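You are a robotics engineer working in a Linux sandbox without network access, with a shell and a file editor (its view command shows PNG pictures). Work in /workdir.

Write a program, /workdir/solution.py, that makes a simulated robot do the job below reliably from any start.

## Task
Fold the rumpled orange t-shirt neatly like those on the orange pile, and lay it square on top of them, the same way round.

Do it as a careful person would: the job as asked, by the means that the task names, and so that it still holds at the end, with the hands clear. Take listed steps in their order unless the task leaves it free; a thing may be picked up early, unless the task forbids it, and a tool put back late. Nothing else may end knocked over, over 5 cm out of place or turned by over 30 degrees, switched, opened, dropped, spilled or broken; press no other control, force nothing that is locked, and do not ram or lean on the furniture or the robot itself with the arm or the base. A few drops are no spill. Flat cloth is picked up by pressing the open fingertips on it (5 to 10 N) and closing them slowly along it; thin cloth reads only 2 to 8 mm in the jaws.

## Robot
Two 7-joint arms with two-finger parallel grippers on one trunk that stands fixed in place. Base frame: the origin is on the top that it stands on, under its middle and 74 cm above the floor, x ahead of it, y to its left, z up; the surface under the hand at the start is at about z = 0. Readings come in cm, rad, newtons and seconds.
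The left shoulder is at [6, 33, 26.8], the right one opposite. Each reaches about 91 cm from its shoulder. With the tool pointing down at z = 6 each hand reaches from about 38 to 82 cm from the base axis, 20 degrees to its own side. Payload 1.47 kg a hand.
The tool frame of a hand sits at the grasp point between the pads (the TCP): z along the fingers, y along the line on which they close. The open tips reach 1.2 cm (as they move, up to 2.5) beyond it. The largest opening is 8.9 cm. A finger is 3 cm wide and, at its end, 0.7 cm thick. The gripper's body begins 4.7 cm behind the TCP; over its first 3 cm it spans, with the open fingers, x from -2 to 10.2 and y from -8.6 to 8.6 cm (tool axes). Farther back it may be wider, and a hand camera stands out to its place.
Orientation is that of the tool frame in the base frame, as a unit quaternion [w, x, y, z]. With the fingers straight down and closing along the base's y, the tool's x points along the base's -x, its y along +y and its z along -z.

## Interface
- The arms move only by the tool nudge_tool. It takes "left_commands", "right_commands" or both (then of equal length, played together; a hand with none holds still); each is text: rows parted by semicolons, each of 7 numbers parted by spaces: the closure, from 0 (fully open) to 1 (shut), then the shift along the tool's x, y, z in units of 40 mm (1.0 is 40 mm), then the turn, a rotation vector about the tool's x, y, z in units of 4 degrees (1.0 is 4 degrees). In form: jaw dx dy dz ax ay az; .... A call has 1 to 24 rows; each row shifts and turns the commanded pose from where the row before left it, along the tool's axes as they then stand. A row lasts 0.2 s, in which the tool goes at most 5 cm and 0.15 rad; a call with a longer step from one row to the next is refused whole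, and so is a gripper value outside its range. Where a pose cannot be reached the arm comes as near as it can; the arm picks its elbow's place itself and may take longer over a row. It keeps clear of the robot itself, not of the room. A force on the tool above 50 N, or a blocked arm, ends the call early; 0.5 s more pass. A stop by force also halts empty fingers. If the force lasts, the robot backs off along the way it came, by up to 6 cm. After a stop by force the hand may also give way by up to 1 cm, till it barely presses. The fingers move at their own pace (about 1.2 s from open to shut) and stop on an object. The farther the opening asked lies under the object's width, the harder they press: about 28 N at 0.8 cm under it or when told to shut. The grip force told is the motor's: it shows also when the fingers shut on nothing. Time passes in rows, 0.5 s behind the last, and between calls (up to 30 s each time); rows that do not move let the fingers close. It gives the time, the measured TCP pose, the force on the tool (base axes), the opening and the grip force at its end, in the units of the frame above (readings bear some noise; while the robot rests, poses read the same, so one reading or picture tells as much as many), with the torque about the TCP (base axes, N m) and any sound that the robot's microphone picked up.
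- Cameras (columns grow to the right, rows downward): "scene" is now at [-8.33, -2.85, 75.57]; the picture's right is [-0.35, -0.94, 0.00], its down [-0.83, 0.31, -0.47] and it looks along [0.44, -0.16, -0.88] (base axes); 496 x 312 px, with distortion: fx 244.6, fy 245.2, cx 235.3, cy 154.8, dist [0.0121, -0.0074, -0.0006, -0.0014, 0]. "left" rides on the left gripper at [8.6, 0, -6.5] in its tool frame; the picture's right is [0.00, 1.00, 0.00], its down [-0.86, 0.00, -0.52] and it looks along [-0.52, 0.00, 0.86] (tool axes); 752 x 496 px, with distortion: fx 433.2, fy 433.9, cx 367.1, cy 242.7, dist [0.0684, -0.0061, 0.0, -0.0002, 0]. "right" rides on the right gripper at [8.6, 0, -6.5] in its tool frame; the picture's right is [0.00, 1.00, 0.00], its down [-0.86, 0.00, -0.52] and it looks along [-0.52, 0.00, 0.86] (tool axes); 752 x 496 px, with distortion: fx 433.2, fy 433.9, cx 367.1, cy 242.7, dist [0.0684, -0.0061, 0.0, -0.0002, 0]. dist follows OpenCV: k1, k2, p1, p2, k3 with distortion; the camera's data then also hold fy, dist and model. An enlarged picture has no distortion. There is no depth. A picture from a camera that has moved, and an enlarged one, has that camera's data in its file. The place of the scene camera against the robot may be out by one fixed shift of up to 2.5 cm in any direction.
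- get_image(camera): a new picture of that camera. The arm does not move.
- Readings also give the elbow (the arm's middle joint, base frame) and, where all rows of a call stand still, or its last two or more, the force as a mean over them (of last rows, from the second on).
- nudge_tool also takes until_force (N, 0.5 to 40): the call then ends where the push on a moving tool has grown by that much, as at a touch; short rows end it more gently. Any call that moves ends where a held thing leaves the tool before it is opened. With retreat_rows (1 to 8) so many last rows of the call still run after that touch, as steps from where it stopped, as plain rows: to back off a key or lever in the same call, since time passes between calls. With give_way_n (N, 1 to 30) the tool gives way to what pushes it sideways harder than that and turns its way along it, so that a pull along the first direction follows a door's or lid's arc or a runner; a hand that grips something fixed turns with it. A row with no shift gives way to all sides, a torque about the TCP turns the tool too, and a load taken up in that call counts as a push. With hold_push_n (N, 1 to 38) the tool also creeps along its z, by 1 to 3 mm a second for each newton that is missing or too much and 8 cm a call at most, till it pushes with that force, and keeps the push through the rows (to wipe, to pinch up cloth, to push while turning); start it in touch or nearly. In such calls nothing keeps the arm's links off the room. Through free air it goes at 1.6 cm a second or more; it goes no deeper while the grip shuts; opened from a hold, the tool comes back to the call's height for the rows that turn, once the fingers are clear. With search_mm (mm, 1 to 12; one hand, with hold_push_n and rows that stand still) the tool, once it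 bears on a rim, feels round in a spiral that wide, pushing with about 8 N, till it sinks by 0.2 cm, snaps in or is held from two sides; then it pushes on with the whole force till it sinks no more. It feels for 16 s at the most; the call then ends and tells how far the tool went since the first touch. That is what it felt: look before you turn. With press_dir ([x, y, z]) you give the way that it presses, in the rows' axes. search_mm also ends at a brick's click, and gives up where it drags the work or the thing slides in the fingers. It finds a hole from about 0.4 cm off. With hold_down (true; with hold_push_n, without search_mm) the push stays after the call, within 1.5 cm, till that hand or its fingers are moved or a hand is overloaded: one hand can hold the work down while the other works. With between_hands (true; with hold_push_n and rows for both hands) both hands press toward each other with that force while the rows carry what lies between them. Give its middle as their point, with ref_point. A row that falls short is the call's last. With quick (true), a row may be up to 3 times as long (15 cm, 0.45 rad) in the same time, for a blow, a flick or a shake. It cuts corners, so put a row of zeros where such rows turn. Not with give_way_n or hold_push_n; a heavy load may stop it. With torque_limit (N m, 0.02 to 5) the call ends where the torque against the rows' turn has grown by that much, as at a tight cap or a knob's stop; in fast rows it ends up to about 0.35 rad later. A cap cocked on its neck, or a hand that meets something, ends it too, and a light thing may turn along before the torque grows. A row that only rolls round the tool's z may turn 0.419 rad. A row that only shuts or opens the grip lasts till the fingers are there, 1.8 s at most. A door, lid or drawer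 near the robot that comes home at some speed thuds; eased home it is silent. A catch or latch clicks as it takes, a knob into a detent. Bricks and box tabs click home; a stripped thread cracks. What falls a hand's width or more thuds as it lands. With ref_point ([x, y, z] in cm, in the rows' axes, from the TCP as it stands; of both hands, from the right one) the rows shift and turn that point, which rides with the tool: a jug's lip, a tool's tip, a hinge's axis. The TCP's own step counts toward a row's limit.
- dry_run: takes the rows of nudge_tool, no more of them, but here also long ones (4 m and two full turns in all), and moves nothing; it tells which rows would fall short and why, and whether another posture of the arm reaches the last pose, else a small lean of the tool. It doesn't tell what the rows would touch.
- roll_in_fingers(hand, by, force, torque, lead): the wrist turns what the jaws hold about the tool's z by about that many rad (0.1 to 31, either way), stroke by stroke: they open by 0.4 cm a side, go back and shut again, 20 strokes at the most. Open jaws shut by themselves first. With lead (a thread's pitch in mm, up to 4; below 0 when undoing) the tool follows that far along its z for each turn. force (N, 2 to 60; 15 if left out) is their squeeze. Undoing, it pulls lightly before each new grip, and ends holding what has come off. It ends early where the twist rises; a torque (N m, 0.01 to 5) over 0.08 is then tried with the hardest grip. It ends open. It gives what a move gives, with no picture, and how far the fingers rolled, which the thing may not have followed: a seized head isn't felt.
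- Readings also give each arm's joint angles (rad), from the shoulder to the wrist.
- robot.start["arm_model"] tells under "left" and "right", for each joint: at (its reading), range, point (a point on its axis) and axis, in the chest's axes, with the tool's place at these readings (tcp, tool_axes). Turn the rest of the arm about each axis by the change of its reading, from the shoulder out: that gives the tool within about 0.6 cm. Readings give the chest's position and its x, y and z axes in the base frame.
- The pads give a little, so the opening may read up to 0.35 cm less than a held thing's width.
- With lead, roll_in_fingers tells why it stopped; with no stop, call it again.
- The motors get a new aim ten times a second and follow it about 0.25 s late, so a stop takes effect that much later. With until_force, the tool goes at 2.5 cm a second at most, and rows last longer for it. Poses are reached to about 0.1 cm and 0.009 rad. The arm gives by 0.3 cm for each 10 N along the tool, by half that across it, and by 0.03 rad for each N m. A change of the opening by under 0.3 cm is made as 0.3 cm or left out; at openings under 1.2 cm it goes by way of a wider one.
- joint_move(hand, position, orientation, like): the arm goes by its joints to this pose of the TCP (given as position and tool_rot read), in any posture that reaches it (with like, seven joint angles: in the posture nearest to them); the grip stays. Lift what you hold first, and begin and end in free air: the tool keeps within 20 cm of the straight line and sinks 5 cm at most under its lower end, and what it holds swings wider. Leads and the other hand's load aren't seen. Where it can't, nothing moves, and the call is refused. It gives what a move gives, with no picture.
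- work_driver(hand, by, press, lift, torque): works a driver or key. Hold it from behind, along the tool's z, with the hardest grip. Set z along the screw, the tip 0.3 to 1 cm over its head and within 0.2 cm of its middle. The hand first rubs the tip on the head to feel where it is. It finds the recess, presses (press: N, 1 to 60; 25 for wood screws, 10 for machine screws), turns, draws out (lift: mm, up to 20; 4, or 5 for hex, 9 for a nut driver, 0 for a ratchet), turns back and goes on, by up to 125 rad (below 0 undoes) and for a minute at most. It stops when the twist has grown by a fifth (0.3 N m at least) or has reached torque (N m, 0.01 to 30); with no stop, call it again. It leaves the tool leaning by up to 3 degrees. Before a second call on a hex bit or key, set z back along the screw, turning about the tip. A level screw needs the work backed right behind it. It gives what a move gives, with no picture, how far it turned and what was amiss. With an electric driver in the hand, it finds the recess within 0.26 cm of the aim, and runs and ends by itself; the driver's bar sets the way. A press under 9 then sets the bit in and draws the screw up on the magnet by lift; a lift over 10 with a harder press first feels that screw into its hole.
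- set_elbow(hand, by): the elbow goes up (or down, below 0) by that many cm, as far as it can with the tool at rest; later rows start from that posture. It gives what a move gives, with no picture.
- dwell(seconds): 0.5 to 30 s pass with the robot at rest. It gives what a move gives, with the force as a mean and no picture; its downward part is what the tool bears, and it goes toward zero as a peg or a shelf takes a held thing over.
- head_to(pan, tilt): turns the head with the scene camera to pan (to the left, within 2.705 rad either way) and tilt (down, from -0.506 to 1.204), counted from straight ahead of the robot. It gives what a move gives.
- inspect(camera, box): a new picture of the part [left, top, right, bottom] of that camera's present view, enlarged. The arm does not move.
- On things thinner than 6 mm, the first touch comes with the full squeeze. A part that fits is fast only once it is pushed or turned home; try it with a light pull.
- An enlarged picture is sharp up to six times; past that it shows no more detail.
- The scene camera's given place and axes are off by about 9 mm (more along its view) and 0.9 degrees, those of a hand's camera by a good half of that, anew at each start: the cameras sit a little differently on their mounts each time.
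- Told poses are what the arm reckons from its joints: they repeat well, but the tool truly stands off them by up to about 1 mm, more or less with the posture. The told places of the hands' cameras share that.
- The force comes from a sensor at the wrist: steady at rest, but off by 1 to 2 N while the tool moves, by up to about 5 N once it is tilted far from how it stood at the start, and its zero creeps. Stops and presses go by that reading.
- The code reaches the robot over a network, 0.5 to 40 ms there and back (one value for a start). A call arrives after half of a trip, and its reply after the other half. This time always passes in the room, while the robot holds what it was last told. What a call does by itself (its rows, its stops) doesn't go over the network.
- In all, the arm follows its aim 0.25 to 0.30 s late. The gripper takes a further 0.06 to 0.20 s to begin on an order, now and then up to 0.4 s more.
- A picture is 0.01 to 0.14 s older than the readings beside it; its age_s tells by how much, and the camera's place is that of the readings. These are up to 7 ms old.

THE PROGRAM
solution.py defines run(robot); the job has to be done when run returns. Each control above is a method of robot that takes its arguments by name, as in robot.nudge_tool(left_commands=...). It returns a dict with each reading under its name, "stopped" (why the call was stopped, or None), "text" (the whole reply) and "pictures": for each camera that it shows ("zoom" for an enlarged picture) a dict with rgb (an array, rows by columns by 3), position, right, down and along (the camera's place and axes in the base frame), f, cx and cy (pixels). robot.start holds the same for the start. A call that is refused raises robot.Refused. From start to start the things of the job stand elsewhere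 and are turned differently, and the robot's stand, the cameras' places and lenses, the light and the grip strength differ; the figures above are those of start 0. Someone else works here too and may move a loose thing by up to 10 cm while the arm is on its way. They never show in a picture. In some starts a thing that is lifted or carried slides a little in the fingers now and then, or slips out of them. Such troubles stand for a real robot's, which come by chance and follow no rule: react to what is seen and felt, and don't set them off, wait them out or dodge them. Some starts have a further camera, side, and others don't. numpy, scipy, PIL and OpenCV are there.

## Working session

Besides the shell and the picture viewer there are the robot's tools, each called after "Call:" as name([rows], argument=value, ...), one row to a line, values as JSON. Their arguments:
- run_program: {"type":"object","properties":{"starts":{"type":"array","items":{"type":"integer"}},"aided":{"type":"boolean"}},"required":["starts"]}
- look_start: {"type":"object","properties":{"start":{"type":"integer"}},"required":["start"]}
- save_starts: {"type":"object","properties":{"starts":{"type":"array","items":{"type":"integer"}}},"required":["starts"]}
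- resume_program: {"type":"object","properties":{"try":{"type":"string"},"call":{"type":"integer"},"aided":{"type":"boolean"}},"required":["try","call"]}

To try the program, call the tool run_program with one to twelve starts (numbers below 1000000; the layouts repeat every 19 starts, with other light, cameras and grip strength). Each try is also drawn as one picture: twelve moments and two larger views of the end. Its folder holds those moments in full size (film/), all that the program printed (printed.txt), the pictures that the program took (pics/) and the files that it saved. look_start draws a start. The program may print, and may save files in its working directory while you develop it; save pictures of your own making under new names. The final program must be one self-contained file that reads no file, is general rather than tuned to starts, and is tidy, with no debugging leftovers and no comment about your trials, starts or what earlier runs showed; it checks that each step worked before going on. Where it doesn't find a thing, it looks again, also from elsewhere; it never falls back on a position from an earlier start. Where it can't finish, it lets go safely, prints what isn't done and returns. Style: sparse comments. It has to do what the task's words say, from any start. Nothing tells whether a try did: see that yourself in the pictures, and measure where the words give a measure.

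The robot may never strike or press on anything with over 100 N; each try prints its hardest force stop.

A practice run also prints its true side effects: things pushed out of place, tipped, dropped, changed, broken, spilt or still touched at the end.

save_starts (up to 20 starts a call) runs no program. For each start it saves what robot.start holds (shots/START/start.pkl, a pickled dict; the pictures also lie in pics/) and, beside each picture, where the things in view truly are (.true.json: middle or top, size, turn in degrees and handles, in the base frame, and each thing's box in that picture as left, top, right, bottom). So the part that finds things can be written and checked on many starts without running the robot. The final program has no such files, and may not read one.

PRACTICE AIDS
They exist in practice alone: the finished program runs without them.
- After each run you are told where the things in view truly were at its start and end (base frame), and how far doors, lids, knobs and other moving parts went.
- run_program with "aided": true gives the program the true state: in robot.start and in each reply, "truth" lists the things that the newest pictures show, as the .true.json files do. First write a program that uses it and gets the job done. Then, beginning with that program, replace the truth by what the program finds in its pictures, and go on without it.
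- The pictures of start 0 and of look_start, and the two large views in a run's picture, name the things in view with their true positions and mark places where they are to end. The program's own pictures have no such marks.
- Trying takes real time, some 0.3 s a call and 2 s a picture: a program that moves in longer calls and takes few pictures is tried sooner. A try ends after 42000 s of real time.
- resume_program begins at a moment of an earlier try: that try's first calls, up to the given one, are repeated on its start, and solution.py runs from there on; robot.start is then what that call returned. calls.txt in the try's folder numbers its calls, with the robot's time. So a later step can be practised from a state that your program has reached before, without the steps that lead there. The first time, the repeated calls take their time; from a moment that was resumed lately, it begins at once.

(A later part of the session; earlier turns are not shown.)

```bash
cd /workdir; cat sim/mock.py sim/go.py sim/x2.py
```

```text
import sys, os, json, glob, pickle, time
sys.path[:0] = ['/workdir', '/workdir/sim']
import numpy as np, cv2
from scipy.spatial.transform import Rotation as Rot
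import cloth as C, draw as D
from kin import ARM, gap
A = C.A; H = ('left', 'right')
EDGE = {14: 47.5, 12: 52.5, 18: 52.5, 0: 57.5, 1: 57.5, 3: 57.5, 9: 57.5, 16: 57.5}
CABLE = {**dict.fromkeys((1, 9, 16), -51), **dict.fromkeys((0, 2, 7, 12, 17, 18), -56), 3: -61, 14: -61}
class Refused(Exception): pass
def tipoff(g): return np.interp(g, [0, 2.7, 4.5, 6.5, 8.88], [2.43, 2.5, 2.36, 2.0, 1.22])
def fine_points():
    w = np.array([[1, 0, 0], [0, 1, 0], [0, 0, 1], [.34, .33, .33], [.5, .5, 0], [0, .5, .5], [.5, 0, .5]])
    return np.einsum('wk,tkd->twd', w, A.X[C.TRI][..., :3]).reshape(-1, 3)
def make_heap(seed):
    f = f'/workdir/sim/heaps/{seed}.npy'
    if os.path.exists(f): return np.load(f)
    rng = np.random.default_rng(seed); C.setup(500, c=1.25); C.lay_flat([120, 0], rng.uniform(0, 360), rng.choice([-1, 1]))
    for i in range(50): C.advance()
    fr = np.zeros((2, 4, 3)); fr[:, :3] = np.eye(3)
    for k in range(rng.integers(1, 3)):
        p = A.X[rng.integers(C.N), :3].copy(); m = np.linalg.norm(A.X[:, :3] - p, axis=1) < 1.7
        fr[0, 3] = p; A.FR[:, :, :3] = fr; A.PH[m] = 1; A.PL[m, :3] = A.X[m, :3] - p; A.PK[m] = 0.8; ph = rng.uniform(0, 6.3)
        for g, T in ((np.r_[120, 0, 50 - 20 * k], 1.2), (np.r_[120, 0, 50 - 20 * k], .4), (np.r_[120 + 5 * np.cos(ph), 5 * np.sin(ph), 25], .7), (np.r_[120 - 4 * np.sin(ph), 4 * np.cos(ph), 7], .7)):
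            a = fr[0, 3].copy(); n = int(T / .004)
            for i in range(n): fr[0, 3] = a + (g - a) * (i + 1) / n; C.advance(fr)
        A.PH[:] = 0
        for i in range(200): C.advance()
    X = A.X[:, :3].copy(); X[:, :2] -= X[:, :2].mean(0); os.makedirs('/workdir/sim/heaps', exist_ok=True); np.save(f, X)
    return X

class Mock:
    Refused = Refused
    def __init__(s, start, flat=None, heap=None, c=1.25, mut=0.6, muc=0.45, slip=0.0, err=1.0, X=None):
        L = s.L = start % 19; s.rng = rng = np.random.default_rng(start)
        s.start = pickle.load(open(f'/workdir/shots/{L}/start.pkl', 'rb'))
        T = [t for f in glob.glob(f'/workdir/shots/{L}/pics/*.true.json') for t in json.load(open(f))['things']]
        s.pile = max((t for t in T if t['name'] == 'folded orange t-shirt'), key=lambda t: t['centre'][2])
        at = next((t['centre'][:2] for t in T if t['name'] == 'orange t-shirt'), (24, -12))
        if flat is None and X is None: X = make_heap(start % 60 if heap is None else heap) + [at[0] + (3 if at[0] < 24 else 0), min(at[1], s.pile['centre'][1] - 27), 0.05]
        s.E = EDGE.get(L, 62.5); s.cable = CABLE.get(L, -46); s.slip = slip
        C.setup(s.E, (*s.pile['centre'][:2], s.pile['yaw']), c=c, mut=mut, muc=muc)
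        if flat is not None: C.lay_flat(*flat)
        else: A.X[:, :3] = X; A.V[:] = 0; A.PH[:] = 0; A.NC[1] += 3
        for i in range(120): C.advance()
        s.q = {h: np.array(s.start[h + '_joint angles']) for h in H}; s.w = {h: 8.88 for h in H}; s.wc = dict(s.w); s.t = 0
        s.pose = {h: list(ARM[h].fk(s.q[h])[:2]) for h in H}; s.aim = {h: list(s.pose[h]) for h in H}
        s.grip = {h: None for h in H}; s.F = {h: np.zeros(3) for h in H}; s.still = 0; s.awake = 0; s.film = []; s.notes = []; s.lost = None
        s.err = {h: (rng.normal(size=3) * 0.28 * err, Rot.from_rotvec(rng.normal(size=3) * 0.29 * err, degrees=True).as_matrix()) for h in H}
        s.things = D.table(s.E, 60)
        a = np.radians(s.pile['yaw'] - 90); R = Rot.from_euler('z', a).as_matrix(); pc = np.r_[s.pile['centre'][:2], 0]
        for k in range(3):
            o = pc + np.r_[rng.normal(size=2) * 0.5 * (k < 2), 1.05 + 2.05 * k]
            s.things.append((*D.box(o, (11.4, 9.4, 1.0), R), D.ORANGE * 0.7))
        P, Tq = D.quadgrid((-11.45, -9.45, 6.2), (22.9, 0, 0), (0, 18.9, 0), 2, 2)
        s.things.append((P @ R.T + pc, Tq, ('print', np.c_[P[:, 1], 30 - P[:, 0]])))
        s.things += [(*D.box((15, s.cable - 12, 11), (14, 8, 11)), (40, 60, 110)), (*D.box((40, s.cable - 10, 0.4), (0.4, 10, 0.4)), (40, 160, 70)), (*D.box((0, 0, 30), (4, 4, 30)), (170, 170, 175))]
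        s.lens = s.start['pictures']; s.start = {**s.start, **s.read()}; s.start['pictures'] = {h: s.picture(h) for h in H}
    def note(s, *a):
        m = ' '.join(str(x) for x in a)
        if not s.notes or s.notes[-1][1][:14] != m[:14] or s.t - s.notes[-1][0] > 3: s.notes.append((s.t, m)); print('   ! t=%.1f' % s.t, m)
    def floor(s, p):
        a = np.radians(s.pile['yaw'] - 90); d = p[:2] - s.pile['centre'][:2]
        return 6.2 if abs(d @ [np.cos(a), np.sin(a)]) < 11.45 and abs(d @ [-np.sin(a), np.cos(a)]) < 9.45 else 0 if p[0] < s.E else -74
    def tips(s, h):
        p, R = s.pose[h]; g = s.w[h]
        return np.array([p + R @ [x, y * (g / 2 + 0.35), tipoff(g)] for x in (-.9, .9) for y in (-1, 1)])
    def press(s, h):
        if s.pose[h][0][2] > 14: return 0
        f = 0
        for t in s.tips(h):
            base = s.floor(t)
            if t[2] - base < 3:
                n = (np.linalg.norm(A.X[:, :2] - t[:2], axis=1) < 1.5).sum() / 3.2
                f = max(f, (base + 0.1 * n - t[2]) * 25)
        return f
    def read(s):
        o = {'stopped': None, 'text': '', 't': round(s.t, 2), 'pictures': {}}
        for h in H:
            x, R, P, _ = ARM[h].fk(s.q[h]); q = Rot.from_matrix(R).as_quat()
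            o.update({h + '_position': list(x.round(2)), h + '_tool_rot': [q[3], *q[:3]], h + '_wrist_force': [round(float(v), 1) for v in s.F[h] + [0, 0, s.press(h)]], h + '_gripper_width': round(float(s.w[h]), 2),
                      h + '_joint angles': list(s.q[h]), h + '_elbow': list(P[3].round(1))})
        return o
    def capture(s, j, h):
        p, R = s.pose[h]; g = s.w[h]; tz = s.tips(h)[:, 2].min(); X = A.X[:, :3]
        if g < 1.5: return
        q = (X - p) @ R; near = (abs(q[:, 0]) < 1.85) & (abs(q[:, 1]) < g / 2 + 0.6) & (A.PH == 0) & (q[:, 2] > -4.5)
        base = s.floor(p + R[:, 2] * 2.4)
        if near.any() and tz - base < 2.5:
            rank = (X[near, 2][:, None] > X[near, 2]).mean(1) * near.sum() * 2.2 / (3.7 * (np.ptp(q[near, 1]) + 1.4))
            near[np.flatnonzero(near)[base + 0.12 * rank + 0.42 < tz]] = False
        else: near &= q[:, 2] < tipoff(g) + 0.2
        if near.sum() < 1: return
        i = np.flatnonzero(near); u = np.clip(q[i, 1], -g / 2, g / 2); ua, ub = u.min(), u.max(); l = max(ub - ua, 0.3)
        layers = max(2, len(i) * 2.2 / (min(3.7, np.ptp(q[i, 0]) + 1.4) * (l + 1.4)))
        s.grip[h] = dict(i=i, q=q[i], u=u, m=(ua + ub) / 2, l=l, g0=g, w=0.085 * layers * (2 if l > 1.5 else 1.3), up=np.clip(X[i, 2] - max(base, tz - 0.5), 0, 3), air=tz - base > 2.5)
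        A.PH[i] = j + 1; A.PK[i] = 0.6; s.mould(h)
    def mould(s, h):
        G = s.grip[h]; g = s.w[h]; l, m, d = G['l'], G['m'], G['u'] - G['m']; k = 1 - (g - G['w']) / (G['g0'] - G['w'] + 1e-6); k = min(max(k, 0), 1)
        f = min(1, max(g - G['w'], 0) / l); y = d * f + (m * np.clip((g - l) / max(G['g0'] - l, 1e-3), 0, 1)) + np.sign(d) * (0.1 + 0.25 * G['up']) * (1 - f)
        z = G['q'][:, 2] * (1 - k) + k * (2.43 - 0.15 - 0.5 * G['up']) - (l / 2 - abs(d)) * np.sqrt(1 - f * f)
        A.PL[G['i'], :3] = np.c_[G['q'][:, 0], y + (G['q'][:, 1] - G['u']) * (1 - k), z]
    def drop(s, h):
        A.PH[s.grip[h]['i']] = 0; s.grip[h] = None
    def run(s, goal, T):
        """move the aims to goal within T seconds"""
        n = max(1, round(T / 0.02)); a0 = {h: list(s.aim[h]) for h in H}; rv = {h: Rot.from_matrix(goal[h][1] @ a0[h][1].T).as_rotvec() for h in goal}
        for i in range(n):
            s.t += 0.02; fr0 = np.array([np.vstack([s.pose[h][1].T, s.pose[h][0]]) for h in H])
            for j, h in enumerate(H):
                if h in goal: k = (i + 1) / n; s.aim[h] = [a0[h][0] + (goal[h][0] - a0[h][0]) * k, Rot.from_rotvec(rv[h] * k).as_matrix() @ a0[h][1]]
                p, R = s.pose[h]; U, _, V = np.linalg.svd(R + (s.aim[h][1] - R) * 0.17); s.pose[h] = [p + (s.aim[h][0] - p) * 0.17, U @ V]
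                G = s.grip[h]; want = max(s.wc[h], G['w'] if G else 0); dw = np.clip(want - s.w[h], -0.148, 0.148); s.w[h] += dw
                if dw < 0 and not G and s.wc[h] < 3.9 and s.w[h] < 7.5 and (s.press(h) > 0 or s.w[h] < 3.9): s.capture(j, h)
                elif G and dw < 0: s.mould(h)
                elif G and dw > 0 and s.w[h] > G['w'] + 0.5: s.drop(h)
                elif G and s.slip and s.pose[h][0][2] > 12 and s.rng.random() < s.slip * 0.02: s.drop(h); s.lost = h; s.note('SLIP', h)
            if any(s.grip.values()): s.still = 0
            if s.still < 8:
                fr1 = np.array([np.vstack([s.pose[h][1].T, s.pose[h][0]]) for h in H]); A.FR[:, :, :3] = fr0; A.PF[:] = 0; X0 = A.X[:, :3].copy(); s.awake += 0.02
                for k in range(5): C.advance(fr0 + (fr1 - fr0) * (k + 1) / 5)
                for j, h in enumerate(H): s.F[h] += (A.PF[j, :3] / 20 * 0.6 * [3.5, 3.5, 1] - s.F[h]) * 0.2
                s.still = s.still + 1 if np.percentile(np.abs(A.X[:, :3] - X0).max(1), 99) < 0.025 else 0
            else: A.V[:] = 0; s.F = {h: np.zeros(3) for h in H}
            if s.every and round(s.t / 0.02) % round(s.every / 0.02) == 0 and s.still < 8: s.snap()
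    every = 0; view = ((85, -45, 55), (33, -2, 10), (0, 0, 1), 620)
    def snap(s, cam=None, tag=''):
        im = D.render(D.camera(*(cam or s.view)), s.things + s.bodies(cut=True))[:, :, ::-1].copy()
        cv2.putText(im, '%.1f %s' % (s.t, tag), (90, 30), 0, 1, (0, 255, 255), 2); s.film.append(im[:, 80:680]); return s.film[-1]
    def bodies(s, skip=None, cut=False):
        out = []
        for h in H:
            p, R = s.pose[h]; g = s.w[h]
            for y in (-1, 1): out.append((*D.box(p + R @ [0, y * (g / 2 + 0.45), tipoff(g) - 3.2], (1.5, 0.45, 3.2), R), (14, 14, 16)))
            S = ARM[h].spheres(s.q[h], g)
            out += [(*D.ball(b), (225, 225, 228)) for b in (S[:4] if cut else S[:21] if h == skip else S[:-4])]
        return out
    def check(s):
        S = {h: ARM[h].spheres(s.q[h], s.w[h]) for h in H}; g = gap(S['left'], S['right'])
        if g < 1: s.note('ARMS near %.1f' % g)
        for h in H:
            b = S[h][6:]
            if (b[:-4, 2] - b[:-4, 3])[b[:-4, 0] < s.E].min(initial=9) < 0.5: s.note('TABLE', h)
            g = gap(S[h][21:], S[h][:8])
            if g < 0: s.note('SELF', h, '%.1f' % g)
            g = (np.linalg.norm(b[:, :2], axis=1) - b[:, 3] - 5)[b[:, 2] < 85].min()
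            if g < 0: s.note('POST', h, '%.1f' % g)
            if ((b[:, 1] - b[:, 3] < s.cable - 3) & (b[:, 0] - b[:, 3] < 31) & ((b[:, 2] - b[:, 3] < 26) | (b[:, 0] - b[:, 3] < 8))).any(): s.note('BOXES', h)
            if any(s.floor(np.r_[c[:2] + d, 0]) > c[2] - c[3] * 0.7 + 0.3 for c in b[15:-4] for d in np.array([[1, 0], [-1, 0], [0, 1], [0, -1]]) * c[3] * 0.7): s.note('PILE', h)
            if s.press(h) > 35: s.note('PRESS', h, '%.0f' % s.press(h))
    def nudge_tool(s, left_commands=None, right_commands=None, quick=False, until_force=None, **kw):
        assert not kw, kw
        rows = {h: np.array([[float(v) for v in r.split()] for r in c.split(';')]) for h, c in zip(H, (left_commands, right_commands)) if c}
        n = {len(v) for v in rows.values()}; assert len(n) == 1; n = n.pop(); assert n <= 24
        k = 3 if quick else 1
        for v in rows.values():
            if np.linalg.norm(v[:, 1:4], axis=1).max() * 4 > 5 * k or np.radians(np.linalg.norm(v[:, 4:], axis=1).max() * 4) > 0.15 * k or v[:, 0].min() < 0 or v[:, 0].max() > 1: raise Refused(str(v))
        cmd = {h: ARM[h].fk(s.q[h])[:2] for h in rows}; stop = None; s.lost = None; F0 = {h: s.F[h] + [0, 0, s.press(h)] for h in H}
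        for i in range(n):
            T = 0.2; tgt = {}; c0 = dict(cmd)
            for h, v in rows.items():
                r = v[i]; p, R = cmd[h]; cmd[h] = (p + R @ r[1:4] * 4, R @ Rot.from_rotvec(r[4:] * 4, degrees=True).as_matrix()); s.wc[h] = 8.88 * (1 - r[0])
                if until_force: T = max(T, np.linalg.norm(r[1:4]) * 4 / 2.5)
            m = round(T / 0.1) if until_force else 1
            for j in range(m):
                for h in rows:
                    q0 = s.q[h]; s.q[h], e, a = ARM[h].ik(q0, c0[h][0] + (cmd[h][0] - c0[h][0]) * (j + 1) / m, cmd[h][1]); tgt[h] = ARM[h].fk(s.q[h])[:2]
                    if e > 0.6 or a > 0.05: s.note('SHORT', h, '%.1f %.2f' % (e, a), cmd[h][0].round(), s.q[h].round(2))
                    T = max(T, np.abs(q0 - s.q[h]).max() / 2.5)
                s.run(tgt, T / m); s.check()
                if until_force and any(np.linalg.norm(s.F[h] + [0, 0, s.press(h)] - F0[h]) > until_force for h in rows): stop = 'the force on the tool changed by as much as was asked'
                if s.lost: stop = 'the held thing left the tool'
                if max(np.linalg.norm(f) for f in s.F.values()) > 15: s.note('TUG', {h: s.F[h].round() for h in H})
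                if stop: break
            if stop: break
        s.run({}, 0.5)
        return {**s.read(), 'stopped': stop}
    def dwell(s, seconds): s.run({}, seconds); return s.read()
    def picture(s, h):
        p, R = ARM[h].fk(s.q[h])[:2]; old = s.lens[h]; M = np.array([[0, 1, 0], [-.855, 0, -.518], [-.518, 0, .855]]).T
        cam = lambda o, Q: dict(position=p + R @ o, **dict(zip(('right', 'down', 'along'), (R @ Q).T)), f=old['f'], fy=old['fy'], cx=old['cx'], cy=old['cy'], dist=np.zeros(5))
        o = np.array([8.6, 0, -6.5]); e = s.err[h]
        return {**cam(o, M), 'rgb': D.render(cam(o + e[0], e[1] @ M), s.things + s.bodies(h), rng=s.rng)}
    def get_image(s, camera): return {**s.read(), 'pictures': {camera: s.picture(camera)}}
    def keys(s): return A.X[C.KEY, :3].astype(float)
    def score(s):
        P = fine_points(); a = np.radians(s.pile['yaw'] - 90); R = np.array([[np.cos(a), np.sin(a)], [-np.sin(a), np.cos(a)]]); q = (P[:, :2] - s.pile['centre'][:2]) @ R.T
        lo, hi = q.min(0), q.max(0); neck = (s.keys()[4, :2] - s.pile['centre'][:2]) @ R.T; i = np.argmin(np.linalg.norm(C.UV - [0, 30], axis=1) + 9 * (C.SIDE != 1))
        over = ((np.linalg.norm(A.X[:, :2] - A.X[i, :2], axis=1) < 1.2) & (A.X[:, 2] > A.X[i, 2] + 0.25)).sum()
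        edges = np.r_[lo + [11.45, 9.45], hi - [11.45, 9.45]]; rect = cv2.minAreaRect(q.astype(np.float32))
        im = np.zeros((600, 600), np.uint8)
        for t in ((A.X[C.TRI][..., :2] - s.pile['centre'][:2]) @ R.T * 5 + 300).astype(np.int32): cv2.fillConvexPoly(im, t, 1)
        fill = im.sum() / 25 / ((rect[1][0] + .2) * (rect[1][1] + .2)); top = P[:, 2].max() - 6.2
        ok = abs(edges).max() < 2.5 and abs(hi - lo - [22.9, 18.9]).max() < 2.5 and abs(neck[1]) < 2.5 and neck[0] < -5 and over == 0 and fill > 0.85
        return dict(ok=bool(ok), edges=edges.round(1).tolist(), size=(hi - lo).round(1).tolist(), neck=neck.round(1).tolist(), over=int(over), fill=round(float(fill), 2), top=round(float(top), 1))
    def joint_move(s, hand, position, orientation, like=None):
        w, x, y, z = orientation; q, e, a = ARM[hand].ik(like, np.array(position), Rot.from_quat([x, y, z, w]).as_matrix(), it=60)
        if e > 0.3 or a > 0.03: raise Refused('no posture')
        s.q[hand] = q; s.run({hand: ARM[hand].fk(q)[:2]}, 1.5); return s.read()
    def set_elbow(s, hand, by): s.note('set_elbow'); return s.read()
"""usage: go.py start [key=value ...]; runs the sources on the mock, with a film in tmp/f<start>.png"""
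import sys,time,types,mock,pk,numpy as np,cv2,pickle
np.set_printoptions(precision=1,suppress=True,linewidth=220)
def load():
    S=types.ModuleType('S'); src=''.join(open(f'/workdir/src/{n}.py').read() for n in ('a_motion','b_vision','c_skills')); open('/workdir/tmp/all.py','w').write(src)
    exec(compile(src,'/workdir/tmp/all.py','exec'),S.__dict__); return S
TOP=((34,0,125),(34,0,0),(1,0,0),760)
NAMES=['H','H','S','S','N']
def held(m,h):
    G=m.grip[h]
    if not G: return '-'
    uv=mock.C.UV[G['i']]; c=uv.mean(0)
    return '(%.0f,%.0f%s%s w%.2f)'%(*c,' spread' if np.ptp(uv,axis=0).max()>8 else '',{2:' F',1:' B',3:''}[int(2*(mock.C.SIDE[G['i']]>=0).any()+(mock.C.SIDE[G['i']]<=0).any())],G['w'])
def hook(S,m,quiet=False,after=('take_heap','take_lowest','lay_out','take_apex','take_hem','lay_by_side','fold_near_side','fold_far_side','fold_hem','stack')):
    fmt=lambda a:[np.round(x,2) if isinstance(x,(float,np.floating,list)) else x for x in a]
    S.Job.note=lambda self,*a: print('  t=%.0f'%m.t,*fmt(a))
    def wrap(n,snap):
        f=getattr(S.Job,n)
        def g(self,*a,**k):
            try: r=f(self,*a,**k); return r
            except Exception: r='FAIL'; raise
            finally:
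                if not quiet: print('t=%.0f'%m.t,n,*fmt([r] if isinstance(r,(bool,float,str,np.bool_)) else []),held(m,'left'),held(m,'right'),'x%d'%mock.C.crossings(),flush=True)
                if snap: m.snap(TOP,n)
        setattr(S.Job,n,g)
    for n in after: wrap(n,True)
    wrap('stretch',False)
def film(m,out,cols=6,k=0.5): pk.grid([cv2.resize(i,None,fx=k,fy=k,interpolation=cv2.INTER_AREA) for i in m.film],cols,out)
if __name__=='__main__':
    s=int(sys.argv[1]); kw={k:eval(v) for k,v in (a.split('=') for a in sys.argv[2:])}
    S=load(); m=mock.Mock(s,**kw); hook(S,m); t=time.time()
    try: S.run(m)
    finally:
        m.snap(TOP,'end'); film(m,f'/workdir/tmp/f{s}.png'); print('RESULT',s,m.score(),'t=%.0f awake=%.0f real=%.0f'%(m.t,m.awake,time.time()-t))
"""second half from a flat face-up shirt"""
import sys,go,mock,numpy as np
s=int(sys.argv[1]); kw={k:eval(v) for k,v in (a.split('=') for a in sys.argv[2:])}
S=go.load(); E=mock.EDGE.get(s%19,62.5); x=min(33,E-27); m=mock.Mock(s,flat=([x,-40 if E<55 else -37],0,1),**kw); go.hook(S,m)
j=S.Job(m)
try:
    j.survey(); print('survey',j.edge-m.E,j.pile.origin-m.pile['centre'][:2],round(S.wrap(j.pile.angle-90-m.pile['yaw']),1),j.size,round(j.top,2),m.t)
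    K=m.keys()[:,:2]
    j.pinch({'left':S.grip('left',K[3],S.way(0),prefer=130),'right':S.grip('right',K[1]+[0,1.3],S.way(0),prefer=90)})
    j.lay_by_side(j.stretch({'left':90,'right':90},9))
    j.fold_far_side(j.fold_near_side()); j.fold_hem(); m.every=0.6; j.stack(); j.park(**S.PARK)
finally:
    m.snap(go.TOP,'end'); go.film(m,f'/workdir/tmp/f{s}.png'); print(m.score(),m.t)
```

```bash
cd /workdir; cat sim/cloth.py | head -260; sed -n 1,60p src/e6.py
```

```text
import numpy as np, cv2
from scipy.spatial import Delaunay
from jit import Arena

HALF = [(0, 0, 'o'), (15.9, 0, 's'), (15.9, 26.0, 's'), (19.6, 24.3, 'o'), (25.0, 32.5, 's'), (5.3, 41.2, 'o'), (3.4, 39.3, 'o'), (0, 38.6, 'o')]
def mesh(h=1.6):
    B, seam = [], []
    for (x0, y0, k), (x1, y1, _), kp in zip(HALF, HALF[1:], ['o'] + [p[2] for p in HALF]):
        n = max(1, round(np.hypot(x1 - x0, y1 - y0) / h))
        for i in range(n): B.append((x0 + (x1 - x0) * i / n, y0 + (y1 - y0) * i / n)); seam.append(k == 's' or (i == 0 and kp == 's'))
    B.append(HALF[-1][:2]); seam.append(False)
    B = np.array(B + [(-x, y) for x, y in B[-2:0:-1]]); seam = np.array(seam + seam[-2:0:-1])
    poly = B.astype(np.float32); dist = lambda p: cv2.pointPolygonTest(poly, (float(p[0]), float(p[1])), True)
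    I = [(x + (j % 2) * h / 2, y) for j, y in enumerate(np.arange(h * .866, 42, h * .866)) for x in np.arange(-20, 20) * h]
    P = np.vstack([B, [p for p in I if dist(p) > 0.55 * h]])
    for it in range(6):
        T = Delaunay(P).simplices; T = T[[dist(P[t].mean(0)) > 0.1 for t in T]]
        if it < 5:
            S, C = np.zeros_like(P), np.zeros(len(P))
            for a in range(3): np.add.at(S, T[:, a], P[T].mean(1)); np.add.at(C, T[:, a], 1)
            P[len(B):] = (S / C[:, None])[len(B):]
    seam = np.r_[seam, np.zeros(len(P) - len(B), bool)]
    twin = np.arange(len(P)); twin[~seam] = len(P) + np.arange((~seam).sum())
    uv = np.vstack([P, P[~seam]]); side = np.r_[np.where(seam, 0, 1), -np.ones((~seam).sum())]
    return uv, side, np.vstack([T, twin[T][:, ::-1]]), len(T)

UV, SIDE, TRI, NFRONT = mesh()
_e = {}
for t in TRI:
    for k in range(3): _e.setdefault(tuple(sorted((t[k], t[(k + 1) % 3]))), []).append(t[(k + 2) % 3])
EDGE = np.array(list(_e)); _r = np.random.default_rng(0); EDGE = EDGE[_r.permutation(len(EDGE))]
HINGE = np.array([(*w, *e) for e, w in _e.items() if len(w) == 2]); HINGE = HINGE[_r.permutation(len(HINGE))]
N, NT, NE, NH = len(UV), len(TRI), len(EDGE), len(HINGE)
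KEY = [int(np.argmin(np.linalg.norm(UV - p, axis=1))) for p in ((-15.9, 0), (15.9, 0), (-25, 32.5), (25, 32.5), (0, 38.6))]

A = Arena(); MC = 90000
for n in ('X', 'XP', 'V', 'F', 'R', 'PL'): A.new(n, 'v', N)
A.new('PH', 'i', N); A.new('PK', 'f', N); A.new('FR', 'v', 2, 4); A.new('DF', 'v', 2, 4); A.new('PF', 'v', 2)
A.new('E', 'i', NE, 2)[:] = EDGE; A.new('L0', 'f', NE)[:] = np.linalg.norm(UV[EDGE[:, 0]] - UV[EDGE[:, 1]], axis=1)
A.new('T', 'i', NT, 4)[:, :3] = TRI; A.new('H', 'i', NH, 4)[:] = HINGE
A.new('HK', 'f', NH)[:] = np.where(SIDE[HINGE[:, 0]] * SIDE[HINGE[:, 1]] < 0, 0.6, 1.0)
A.R[:, :2] = UV; A.R[:, 2] = SIDE * 2.0
A.new('RT', 'v', NT)[:] = A.R[TRI].mean(1); A.new('RE', 'v', NE)[:] = A.R[EDGE].mean(1)
A.new('CI', 'i', MC, 4); A.new('CW', 'v', MC); A.new('CN', 'v', MC); A.new('CH', 'f', MC); A.new('NC', 'i', 8)
A.new('MID', 'v', NE); A.new('EXT', 'v', NE); A.new('SM', 'v', NE); A.new('SX', 'v', NE); A.new('CELL', 'i', NE); A.new('ORD', 'i', NE); A.new('ST', 'i', 400000)
A.new('MK', 'i', 1 << 17, 2); A.new('MN', 'v', 1 << 17)
A.new('PAR', 'f', 16); A.new('BOX', 'v', 4); A.new('CYL', 'v', 4)
A.const.update(N=N, NT=NT, NE=NE, NH=NH, MC=MC, DT=0.001, TH=0.26, MARGIN=0.3, CS=2.3, G=(0, 0, -981., 0), EZ=(0, 0, 1., 0), EX=(1., 0, 0, 0), EY=(0, 1., 0, 0), EW=(0, 0, 0, 1.), XYZ=(1., 1., 1., 0), XY=(1., 1., 0, 0),
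               BEND=0, MUT=1, MUC=2, EDGEX=3, DAMP=4)
A.NC[1] = 5

@A.macro
def GRID():
    for c in range(nc + 2): ST[c] = 0
    for i in range(m):
        q = (MID[i] - lo) / CS
        c = int(q.x) + nx * int(q.y) + nxy * int(q.z)
        CELL[i] = c; ST[c + 2] += 1
    for c in range(nc): ST[c + 2] += ST[c + 1]
    for i in range(m):
        c = CELL[i] + 1; j = ST[c]; ST[c] = j + 1
        ORD[j] = i; SM[j] = MID[i]; SX[j] = EXT[i]

@A.macro
def RECALL():
    slot = ((key * 40503) ^ ((key * 9973) >> 13)) & 131071
    while MK[slot, 1] >= stamp - 1 and MK[slot, 0] != key: slot = (slot + 1) & 131071
    if MK[slot, 0] == key and MK[slot, 1] >= stamp - 1 and abs(dot(MN[slot], n)) > 0.5: n = n * sign(dot(MN[slot], n))
    else: n = n * sign(d)
    MK[slot, 0] = key; MK[slot, 1] = stamp; MN[slot] = n

@A.jit
def detect():
    stamp = NC[1] + 1; NC[1] = stamp; k = 0
    lo = X[0]; hi = X[0]
    for i in range(N): lo = min(lo, X[i]); hi = max(hi, X[i])
    lo = lo - XYZ * (CS * 1.01); q = (hi - lo) / CS
    nx = int(q.x) + 2; nxy = nx * (int(q.y) + 2); nc = nxy * (int(q.z) + 2)
    if nc > 390000 or nc < 0: return
    for i in range(NT):
        a = X[T[i, 0]]; b = X[T[i, 1]]; p = X[T[i, 2]]
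        u = min(min(a, b), p); v = max(max(a, b), p); MID[i] = (u + v) * 0.5; EXT[i] = (v - u) * 0.5 + (TH + MARGIN)
    m = NT
    GRID()
    for i in range(N):
        p = X[i]; q = (p - lo) / CS; c0 = int(q.x) + nx * int(q.y) + nxy * int(q.z)
        for dz in range(-1, 2):
            for dy in range(-1, 2):
                c = c0 + dz * nxy + dy * nx
                for j in range(ST[c - 1], ST[c + 2]):
                    if anygt(abs(SM[j] - p), SX[j]): continue
                    t = ORD[j]
                    if sq(RT[t] - R[i]) < 3.6: continue
                    ia = T[t, 0]; ib = T[t, 1]; ic = T[t, 2]
                    if ia == i or ib == i or ic == i: continue
                    a = X[ia]; u = X[ib] - a; v = X[ic] - a; w = p - a
                    n = cross(u, v); nn = 1.0 / (sq(n) + 1e-6)
                    s = dot(cross(w, v), n) * nn; r = dot(cross(u, w), n) * nn
                    low = min(min(s, r), 1.0 - s - r)
                    if low < -0.3: continue
                    n = n * sqrt(nn); d = dot(w, n)
                    if abs(d) > TH + MARGIN: continue
                    key = i * 8192 + t
                    RECALL()
                    if low < -0.1 or k >= MC: continue
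                    CI[k, 0] = i; CI[k, 1] = ia; CI[k, 2] = ib; CI[k, 3] = ic
                    CW[k] = EX - EY * (1.0 - s - r) - EZ * s - EW * r; CN[k] = n
                    CH[k] = min(TH, 0.3 * sqrt(sq(R[i] - R[ia] * (1.0 - s - r) - R[ib] * s - R[ic] * r))); k += 1
    NC[2] = k
    for i in range(NE):
        a = X[E[i, 0]]; b = X[E[i, 1]]; MID[i] = (a + b) * 0.5; EXT[i] = abs(a - b) * 0.5 + (TH + MARGIN) * 0.4
    m = NE
    GRID()
    for f in range(NE):
        i = ORD[f]; c0 = CELL[i]; p = SM[f]; q = SX[f]; ia = E[i, 0]; ib = E[i, 1]; a = X[ia]; u = X[ib] - a; uu = sq(u)
        for dz in range(5):
            c = c0 + nxy + (dz - 3) * nx
            if dz < 2: c = c0 + dz * nx
            j0 = ST[c - 1]
            if dz == 0: j0 = f + 1
            for j in range(j0, ST[c + 2]):
                if anygt(abs(SM[j] - p), SX[j] + q): continue
                t = ORD[j]
                if sq(RE[t] - RE[i]) < 3.6: continue
                ic = E[t, 0]; ie = E[t, 1]
                b = X[ic]; v = X[ie] - b; w = a - b; n = cross(u, v); nn = sq(n)
                if nn < 0.25: continue
                nn = 1.0 / nn
                s = dot(cross(v, w), n) * nn; r = dot(cross(u, w), n) * nn
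                low = max(abs(s - 0.5), abs(r - 0.5))
                if low > 0.68: continue
                n = n * sqrt(nn); d = dot(w, n)
                if abs(d) > TH + MARGIN: continue
                if ic == ia or ic == ib or ie == ia or ie == ib: continue
                key = (1 << 28) + i * 8192 + t
                if t < i: key = (1 << 28) + t * 8192 + i; n = -n
                RECALL()
                if t < i: n = -n
                if low > 0.54 or k >= MC: continue
                CI[k, 0] = ia; CI[k, 1] = ib; CI[k, 2] = ic; CI[k, 3] = ie
                CW[k] = EX * (1.0 - s) + EY * s - EZ * (1.0 - r) - EW * r; CN[k] = n
                CH[k] = min(TH * 0.9, 0.3 * sqrt(sq(R[ia] * (1.0 - s) + R[ib] * s - R[ic] * (1.0 - r) - R[ie] * r))); k += 1
    NC[0] = k

@A.macro
def EDGEFIX():
    ia = E[e, 0]; ib = E[e, 1]; a = X[ia]; b = X[ib]; u = b - a
    r = L0[e] * rsqrt(sq(u) + 1e-6)
    u = u * (0.5 - 0.5 * (min(r, max(r * 0.93, 1.0)) * 0.97 + r * 0.03))
    X[ia] = a + u; X[ib] = b - u

@A.macro
def RUB():
    w = p - XP[i]; w = w - n * dot(w, n)
    p = p + n * d - w * min(1.0, PAR[MUT] * d * rsqrt(sq(w) + 1e-12))

@A.jit
def steps():
    for i in range(N): F[i] = G
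    for e in range(NH):
        ia = H[e, 0]; ib = H[e, 1]; ic = H[e, 2]; ie = H[e, 3]
        a = X[ia] - X[ic]; b = X[ib] - X[ic]; u = X[ie] - X[ic]
        n = cross(u, a); m = cross(b, u); rn = rsqrt(sq(n) + 0.3); rm = rsqrt(sq(m) + 0.3); uu = sq(u); ru = rsqrt(uu + 1e-4)
        s = sqrt(max(0.5 - 0.5 * dot(n, m) * rsqrt(sq(n) * sq(m) + 1e-6), 0.0)) * sign(dot(cross(n, m), u)) * (PAR[BEND] * 0.577) * HK[e] * uu * ru
        n = n * (rn * rn * s); m = m * (rm * rm * s); s = dot(a, u) * ru * ru; r = dot(b, u) * ru * ru
        w = n * s + m * r
        F[ia] += n; F[ib] += m; F[ie] -= w; F[ic] += w - n - m
    for sub in range(2):
        for i in range(N):
            p = X[i]; XP[i] = p; X[i] = p + (V[i] * PAR[DAMP] + F[i] * DT) * DT
        for j in range(2):
            for e in range(4): FR[j, e] += DF[j, e]
        for i in range(N):
            j = PH[i] - 1
            if j < 0: continue
            a = PL[i]; u = (FR[j, 3] + FR[j, 0] * a.x + FR[j, 1] * a.y + FR[j, 2] * a.z - X[i]) * PK[i]
            X[i] += u; PF[j] -= u
        for e in range(NE): EDGEFIX()
        for j in range(NE):
            e = NE - 1 - j
            EDGEFIX()
        for k in range(NC[0]):
            ia = CI[k, 0]; ib = CI[k, 1]; ic = CI[k, 2]; ie = CI[k, 3]; m = CW[k]; n = CN[k]
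            u = X[ia] * m.x + X[ib] * m.y + X[ic] * m.z + X[ie] * m.w
            d = CH[k] - dot(u, n)
            if d <= 0.0: continue
            w = u - XP[ia] * m.x - XP[ib] * m.y - XP[ic] * m.z - XP[ie] * m.w
            w = w - n * dot(w, n)
            u = (n * d - w * min(1.0, PAR[MUC] * d * rsqrt(sq(w) + 1e-12))) / sq(m)
            X[ia] += u * m.x; X[ib] += u * m.y; X[ic] += u * m.z; X[ie] += u * m.w
        for i in range(N):
            p = X[i]
            if p.z < 0.12:
                u = max((p - EX * (PAR[EDGEX] - 1.2) + EZ * 1.2), EY * 0.0) * (EX + EZ)
                r = sqrt(sq(u)); d = 1.32 - r
                if d > 0.0 and r > 0.01:
                    n = u / r
                    RUB()
            if p.z < 6.4:
                a = p - BOX[0]; u = EX * dot(a, BOX[1]) + EY * dot(a, BOX[2]) + EZ * a.z
                b = max(abs(u) - BOX[3], EY * 0.0); r = sqrt(sq(b)); d = 1.12 - r
                if d > 0.0 and r > 0.01:
                    b = b * sign(u) / r; n = BOX[1] * b.x + BOX[2] * b.y + EZ * b.z
                    RUB()
            if p.x < 13.0:
                for j in range(3):
                    u = (p - CYL[j]) * XY; r = sqrt(sq(u)); d = CYL[j].z - r
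                    if d > 0.0 and r > 0.01: p = p + u * (min(d, 0.1) / r)
            X[i] = p; u = (p - XP[i]) / DT
            V[i] = u * min(1.0, 150.0 * rsqrt(sq(u) + 1e-6))
    for e in range(NE):
        ia = E[e, 0]; ib = E[e, 1]; u = (V[ib] - V[ia]) * 0.02
        V[ia] += u; V[ib] -= u

def setup(edge=62.5, pile=(200, 0, 90), c=1.0, mut=0.6, muc=0.45, damp=2.5):
    A.PAR[:5] = [4 * 981 * c ** 3 / 2.2, mut, muc, edge, 1 - damp * 1e-3]
    a = np.radians(pile[2]); A.BOX[:, :3] = [[pile[0], pile[1], 0], [np.cos(a), np.sin(a), 0], [-np.sin(a), np.cos(a), 0], [8.45, 10.45, 5.2]]
    A.CYL[:3, :3] = [[6, 33, 5.5], [6, -33, 5.5], [0, 0, 5]]
def lay_flat(xy, deg, face=1):
    a = np.radians(deg); u = UV * [face, 1]
    A.X[:, :2] = u @ [[np.cos(a), np.sin(a)], [-np.sin(a), np.cos(a)]] + xy; A.X[:, 2] = 0.3 + SIDE * face * 0.15; A.V[:] = 0; A.PH[:] = 0; A.NC[1] += 3
def advance(frames=None):
    """4 ms; frames: (2,4,3) rows = tool axes and origin at the end of it"""
    A.DF[:, :, :3] = 0 if frames is None else (frames - A.FR[:, :, :3]) / 4
    detect(); steps(); steps()
def crossings():
    """number of edge/triangle intersections (a measure of tunnelling)"""
    from scipy.spatial import cKDTree
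    X = A.X[:, :3].astype(float); m = cKDTree(X[EDGE].mean(1)).sparse_distance_matrix(cKDTree(X[TRI].mean(1)), 1.7, output_type='ndarray')
    e, t = EDGE[m['i']], TRI[m['j']]; ok = (e[:, :, None] != t[:, None, :]).all((1, 2)); e, t = e[ok], t[ok]
    o, d, a = X[e[:, 0]], X[e[:, 1]] - X[e[:, 0]], X[t[:, 0]]; u, v = X[t[:, 1]] - a, X[t[:, 2]] - a
    p = np.cross(d, v); det = (u * p).sum(1) + 1e-12; s = ((o - a) * p).sum(1) / det; q = np.cross(o - a, u); r = (d * q).sum(1) / det; k = (v * q).sum(1) / det
    return int(((s > 0) & (r > 0) & (s + r < 1) & (k > 0) & (k < 1)).sum())

# ---- rasteriser
MV, MT, PW, PHH = 30000, 50000, 752, 496
A.new('RV', 'v', MV); A.new('RA', 'v', MV); A.new('RB', 'v', MV); A.new('RI', 'i', MT, 4); A.new('ZB', 'f', PW * PHH); A.new('OA', 'v', PW * PHH); A.new('OB', 'v', PW * PHH); A.const.update(PW=PW, PHH=PHH)
@A.jit
def raster():
    for i in range(PW * PHH): ZB[i] = 0.0
    for t in range(NC[3]):
        ia = RI[t, 0]; ib = RI[t, 1]; ic = RI[t, 2]; a = RV[ia]; b = RV[ib]; c = RV[ic]
        lo = min(min(a, b), c); hi = max(max(a, b), c)
        if lo.z <= 0.0: continue
        lo = max(lo, EX * 0.0); hi = min(hi + 1.0, EX * PW + EY * PHH)
        u = b - a; v = c - a; det = u.x * v.y - u.y * v.x
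        if abs(det) < 1e-6: continue
        det = 1.0 / det; gx = ((EY - EX) * v.y - (EZ - EX) * u.y) * det; gy = ((EZ - EX) * u.x - (EY - EX) * v.x) * det; zs = EX * a.z + EY * b.z + EZ * c.z
        for y in range(int(lo.y), int(hi.y)):
            row = EX + gy * (float(y) - a.y) - gx * a.x
            for x in range(int(lo.x), int(hi.x)):
                w = row + gx * float(x)
                if anygt(EX * 0.0 - 1e-4, w): continue
                z = dot(w, zs); i = y * PW + x
                if z <= ZB[i]: continue
                ZB[i] = z; w = w * zs / z
                OA[i] = RA[ia] * w.x + RA[ib] * w.y + RA[ic] * w.z; OB[i] = (RB[ia] * w.x + RB[ib] * w.y + RB[ic] * w.z) * XYZ + EW * float(RI[t, 3])

def pinch(b, spots, press=0.05, tag="pinch"):
    spots = {h: in_reach(h, p) for h, p in spots.items()}
    b.go(step=10, **{h: [change(p, z=max(12, min(b.aim[h][2], 20))), change(p, z=5), change(p, z=5)] for h, p in spots.items()})
    paths = {}
    for h, p in spots.items():
        on = lambda g, up: change(p, z=tip_height(change(p, gap=g)) + up, gap=g)
        paths[h] = [on(p[6], 1.6), on(p[6], press + 0.45), on(p[6], press + 0.1)] + [on(g, press) for g in np.linspace(p[6], 0, 6)[1:]] + [on(0, press)]
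    b.go(**paths)
    b.show(tag)

def above(b, tag):
    goals = {"left": pose([44, 20], 44, 150, (14, -14)), "right": pose([46, -18], 48, 180, (18, 0))}
    b.go(step=10, **{h: [change(b.aim[h], z=max(b.aim[h][2], 12)), g, g] for h, g in goals.items()})
    b.look("right", tag + "_r"); b.look("left", tag + "_l")
    b.show(tag)

def opening(p, gap=4, slide=(0, 0)):
    return [change(p, gap=gap / 2), change(p, gap=gap), change(p, gap=gap), change(p, xy=p[:2] + slide, z=p[2] + 1, gap=gap), change(p, xy=p[:2] + slide, z=p[2] + 5, gap=gap)]

def keypoints(b):
    t = b.shirt()
    return np.array(t["own_corners"])[:, :2], np.array(t["neck"][:2]), np.array(t["centre"][:2])

def pair_pinch(b, A, B, mid, tag, inset=1.0, depth=0.3):
    """left takes A, right takes B, closing across the chord"""
    along = unit(A - B); n = across(along); n = n * np.sign(n @ (mid - (A + B) / 2))
    spots = {}
    for h, P, s in (("left", A, -1), ("right", B, 1)):
        xy = P + along * s * inset + n * depth
        spots[h] = pose(xy, 0, yaw_for(h, xy, n, heading(xy - BASE[h]) + (180 if h == 'left' else 140)), gap=4.5)
    pinch(b, spots, tag=tag)
    return n

def corner_pinch(b, A, B, mid, tag, depth=0.3):
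    spots = {}
    for h, P in (("left", A), ("right", B)):
        out = unit(P - mid); xy = P - out * depth
        spots[h] = pose(xy, 0, yaw_for(h, xy, out), gap=4.5)
    pinch(b, spots, tag=tag)

def place_pair(b, mid, z, width, tilt, lean=(0, 0)):
    d = way(90 + tilt)
    return {h: pose(np.array(mid) + s * d * width / 2, z, yaw_for(h, np.array(mid) + s * d * width / 2, across(d)), lean, 0) for h, s in (("left", 1), ("right", -1))}

def spread_lay(b, guess, end_right, tilt, tag, edge=True, E=62.5):
    w = np.linalg.norm(b.aim["left"][:2] - b.aim["right"][:2])
    up = place_pair(b, [42, -12], 46, max(w - 2, min(guess - 6, w + 15)), 0)
    for h in HANDS: up[h][3] = yaw_for(h, up[h][:2], [1, 0], b.aim[h][3] * 0.7 + 0.3 * (heading(up[h][:2] - BASE[h]) + 180))
    b.go(step=7, **{h: [change(b.aim[h], z=14), up[h], up[h]] for h in HANDS})
    b.show(tag + " up")
    b.go(kw={"until_force": 3}, step=2, **{h: change(up[h], xy=up[h][:2] + [0, s * 7]) for h, s in (("left", 1), ("right", -1))})
    b.show(tag + " taut")
    for h in HANDS: b.look(h, tag + "_held_" + h)
    w = np.linalg.norm(b.aim["left"][:2] - b.aim["right"][:2]) - 1.5
    log("width", w + 1.5)
    d = way(90 + tilt); n = way(tilt)
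    end = np.array(end_right) + d * w / 2
    def at(mid, z, tl, lean):
        q = place_pair(b, mid, z, w, tl, lean)
```

```bash
cd /workdir/sim; kill 2703; time python3 x2.py 6 2>&1 | tail -20
```

```text
   ! t=3.3 BOXES right
   ! t=6.4 BOXES right
   ! t=9.5 BOXES right
survey 7.105427357601002e-15 [0.  0.1] 0.2 [19.4 23.3] 5.7 11.899999999999835
t=24 stretch 39.83 (24,32 w0.34) (14,1 w0.34) x0
t=29 lay_by_side True (24,32 w0.34) (14,1 w0.34) x0
t=33 fold_near_side - - x0
  t=35 near fold [ 32.1 -27.9] 85.97 0.95 [-6.9 -8.4] [0.  0.7 1.4] 0.65
t=35 fold_far_side FAIL - - x0
{'ok': False, 'edges': [-3.4, -50.8, 7.5, -29.2], 'size': [33.9, 40.5], 'neck': [-5.4, -22.5], 'over': 6, 'fill': 0.73, 'top': -3.8} 35.019999999999875
Traceback (most recent call last):
  File "/workdir/sim/x2.py", line 11, in <module>
    j.fold_far_side(j.fold_near_side()); j.fold_hem(); m.every=0.6; j.stack(); j.park(**S.PARK)
    ~~~~~~~~~~~~~~~^^^^^^^^^^^^^^^^^^^^
  File "/workdir/sim/go.py", line 20, in g
    try: r=f(self,*a,**k); return r
           ~^^^^^^^^^^^^^
  File "/workdir/tmp/all.py", line 718, in fold_far_side
    raise Setback("the shirt does not lie flat")
S.Setback: the shirt does not lie flat
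real	0m13.886s
user	0m12.709s
sys	0m0.277s
```

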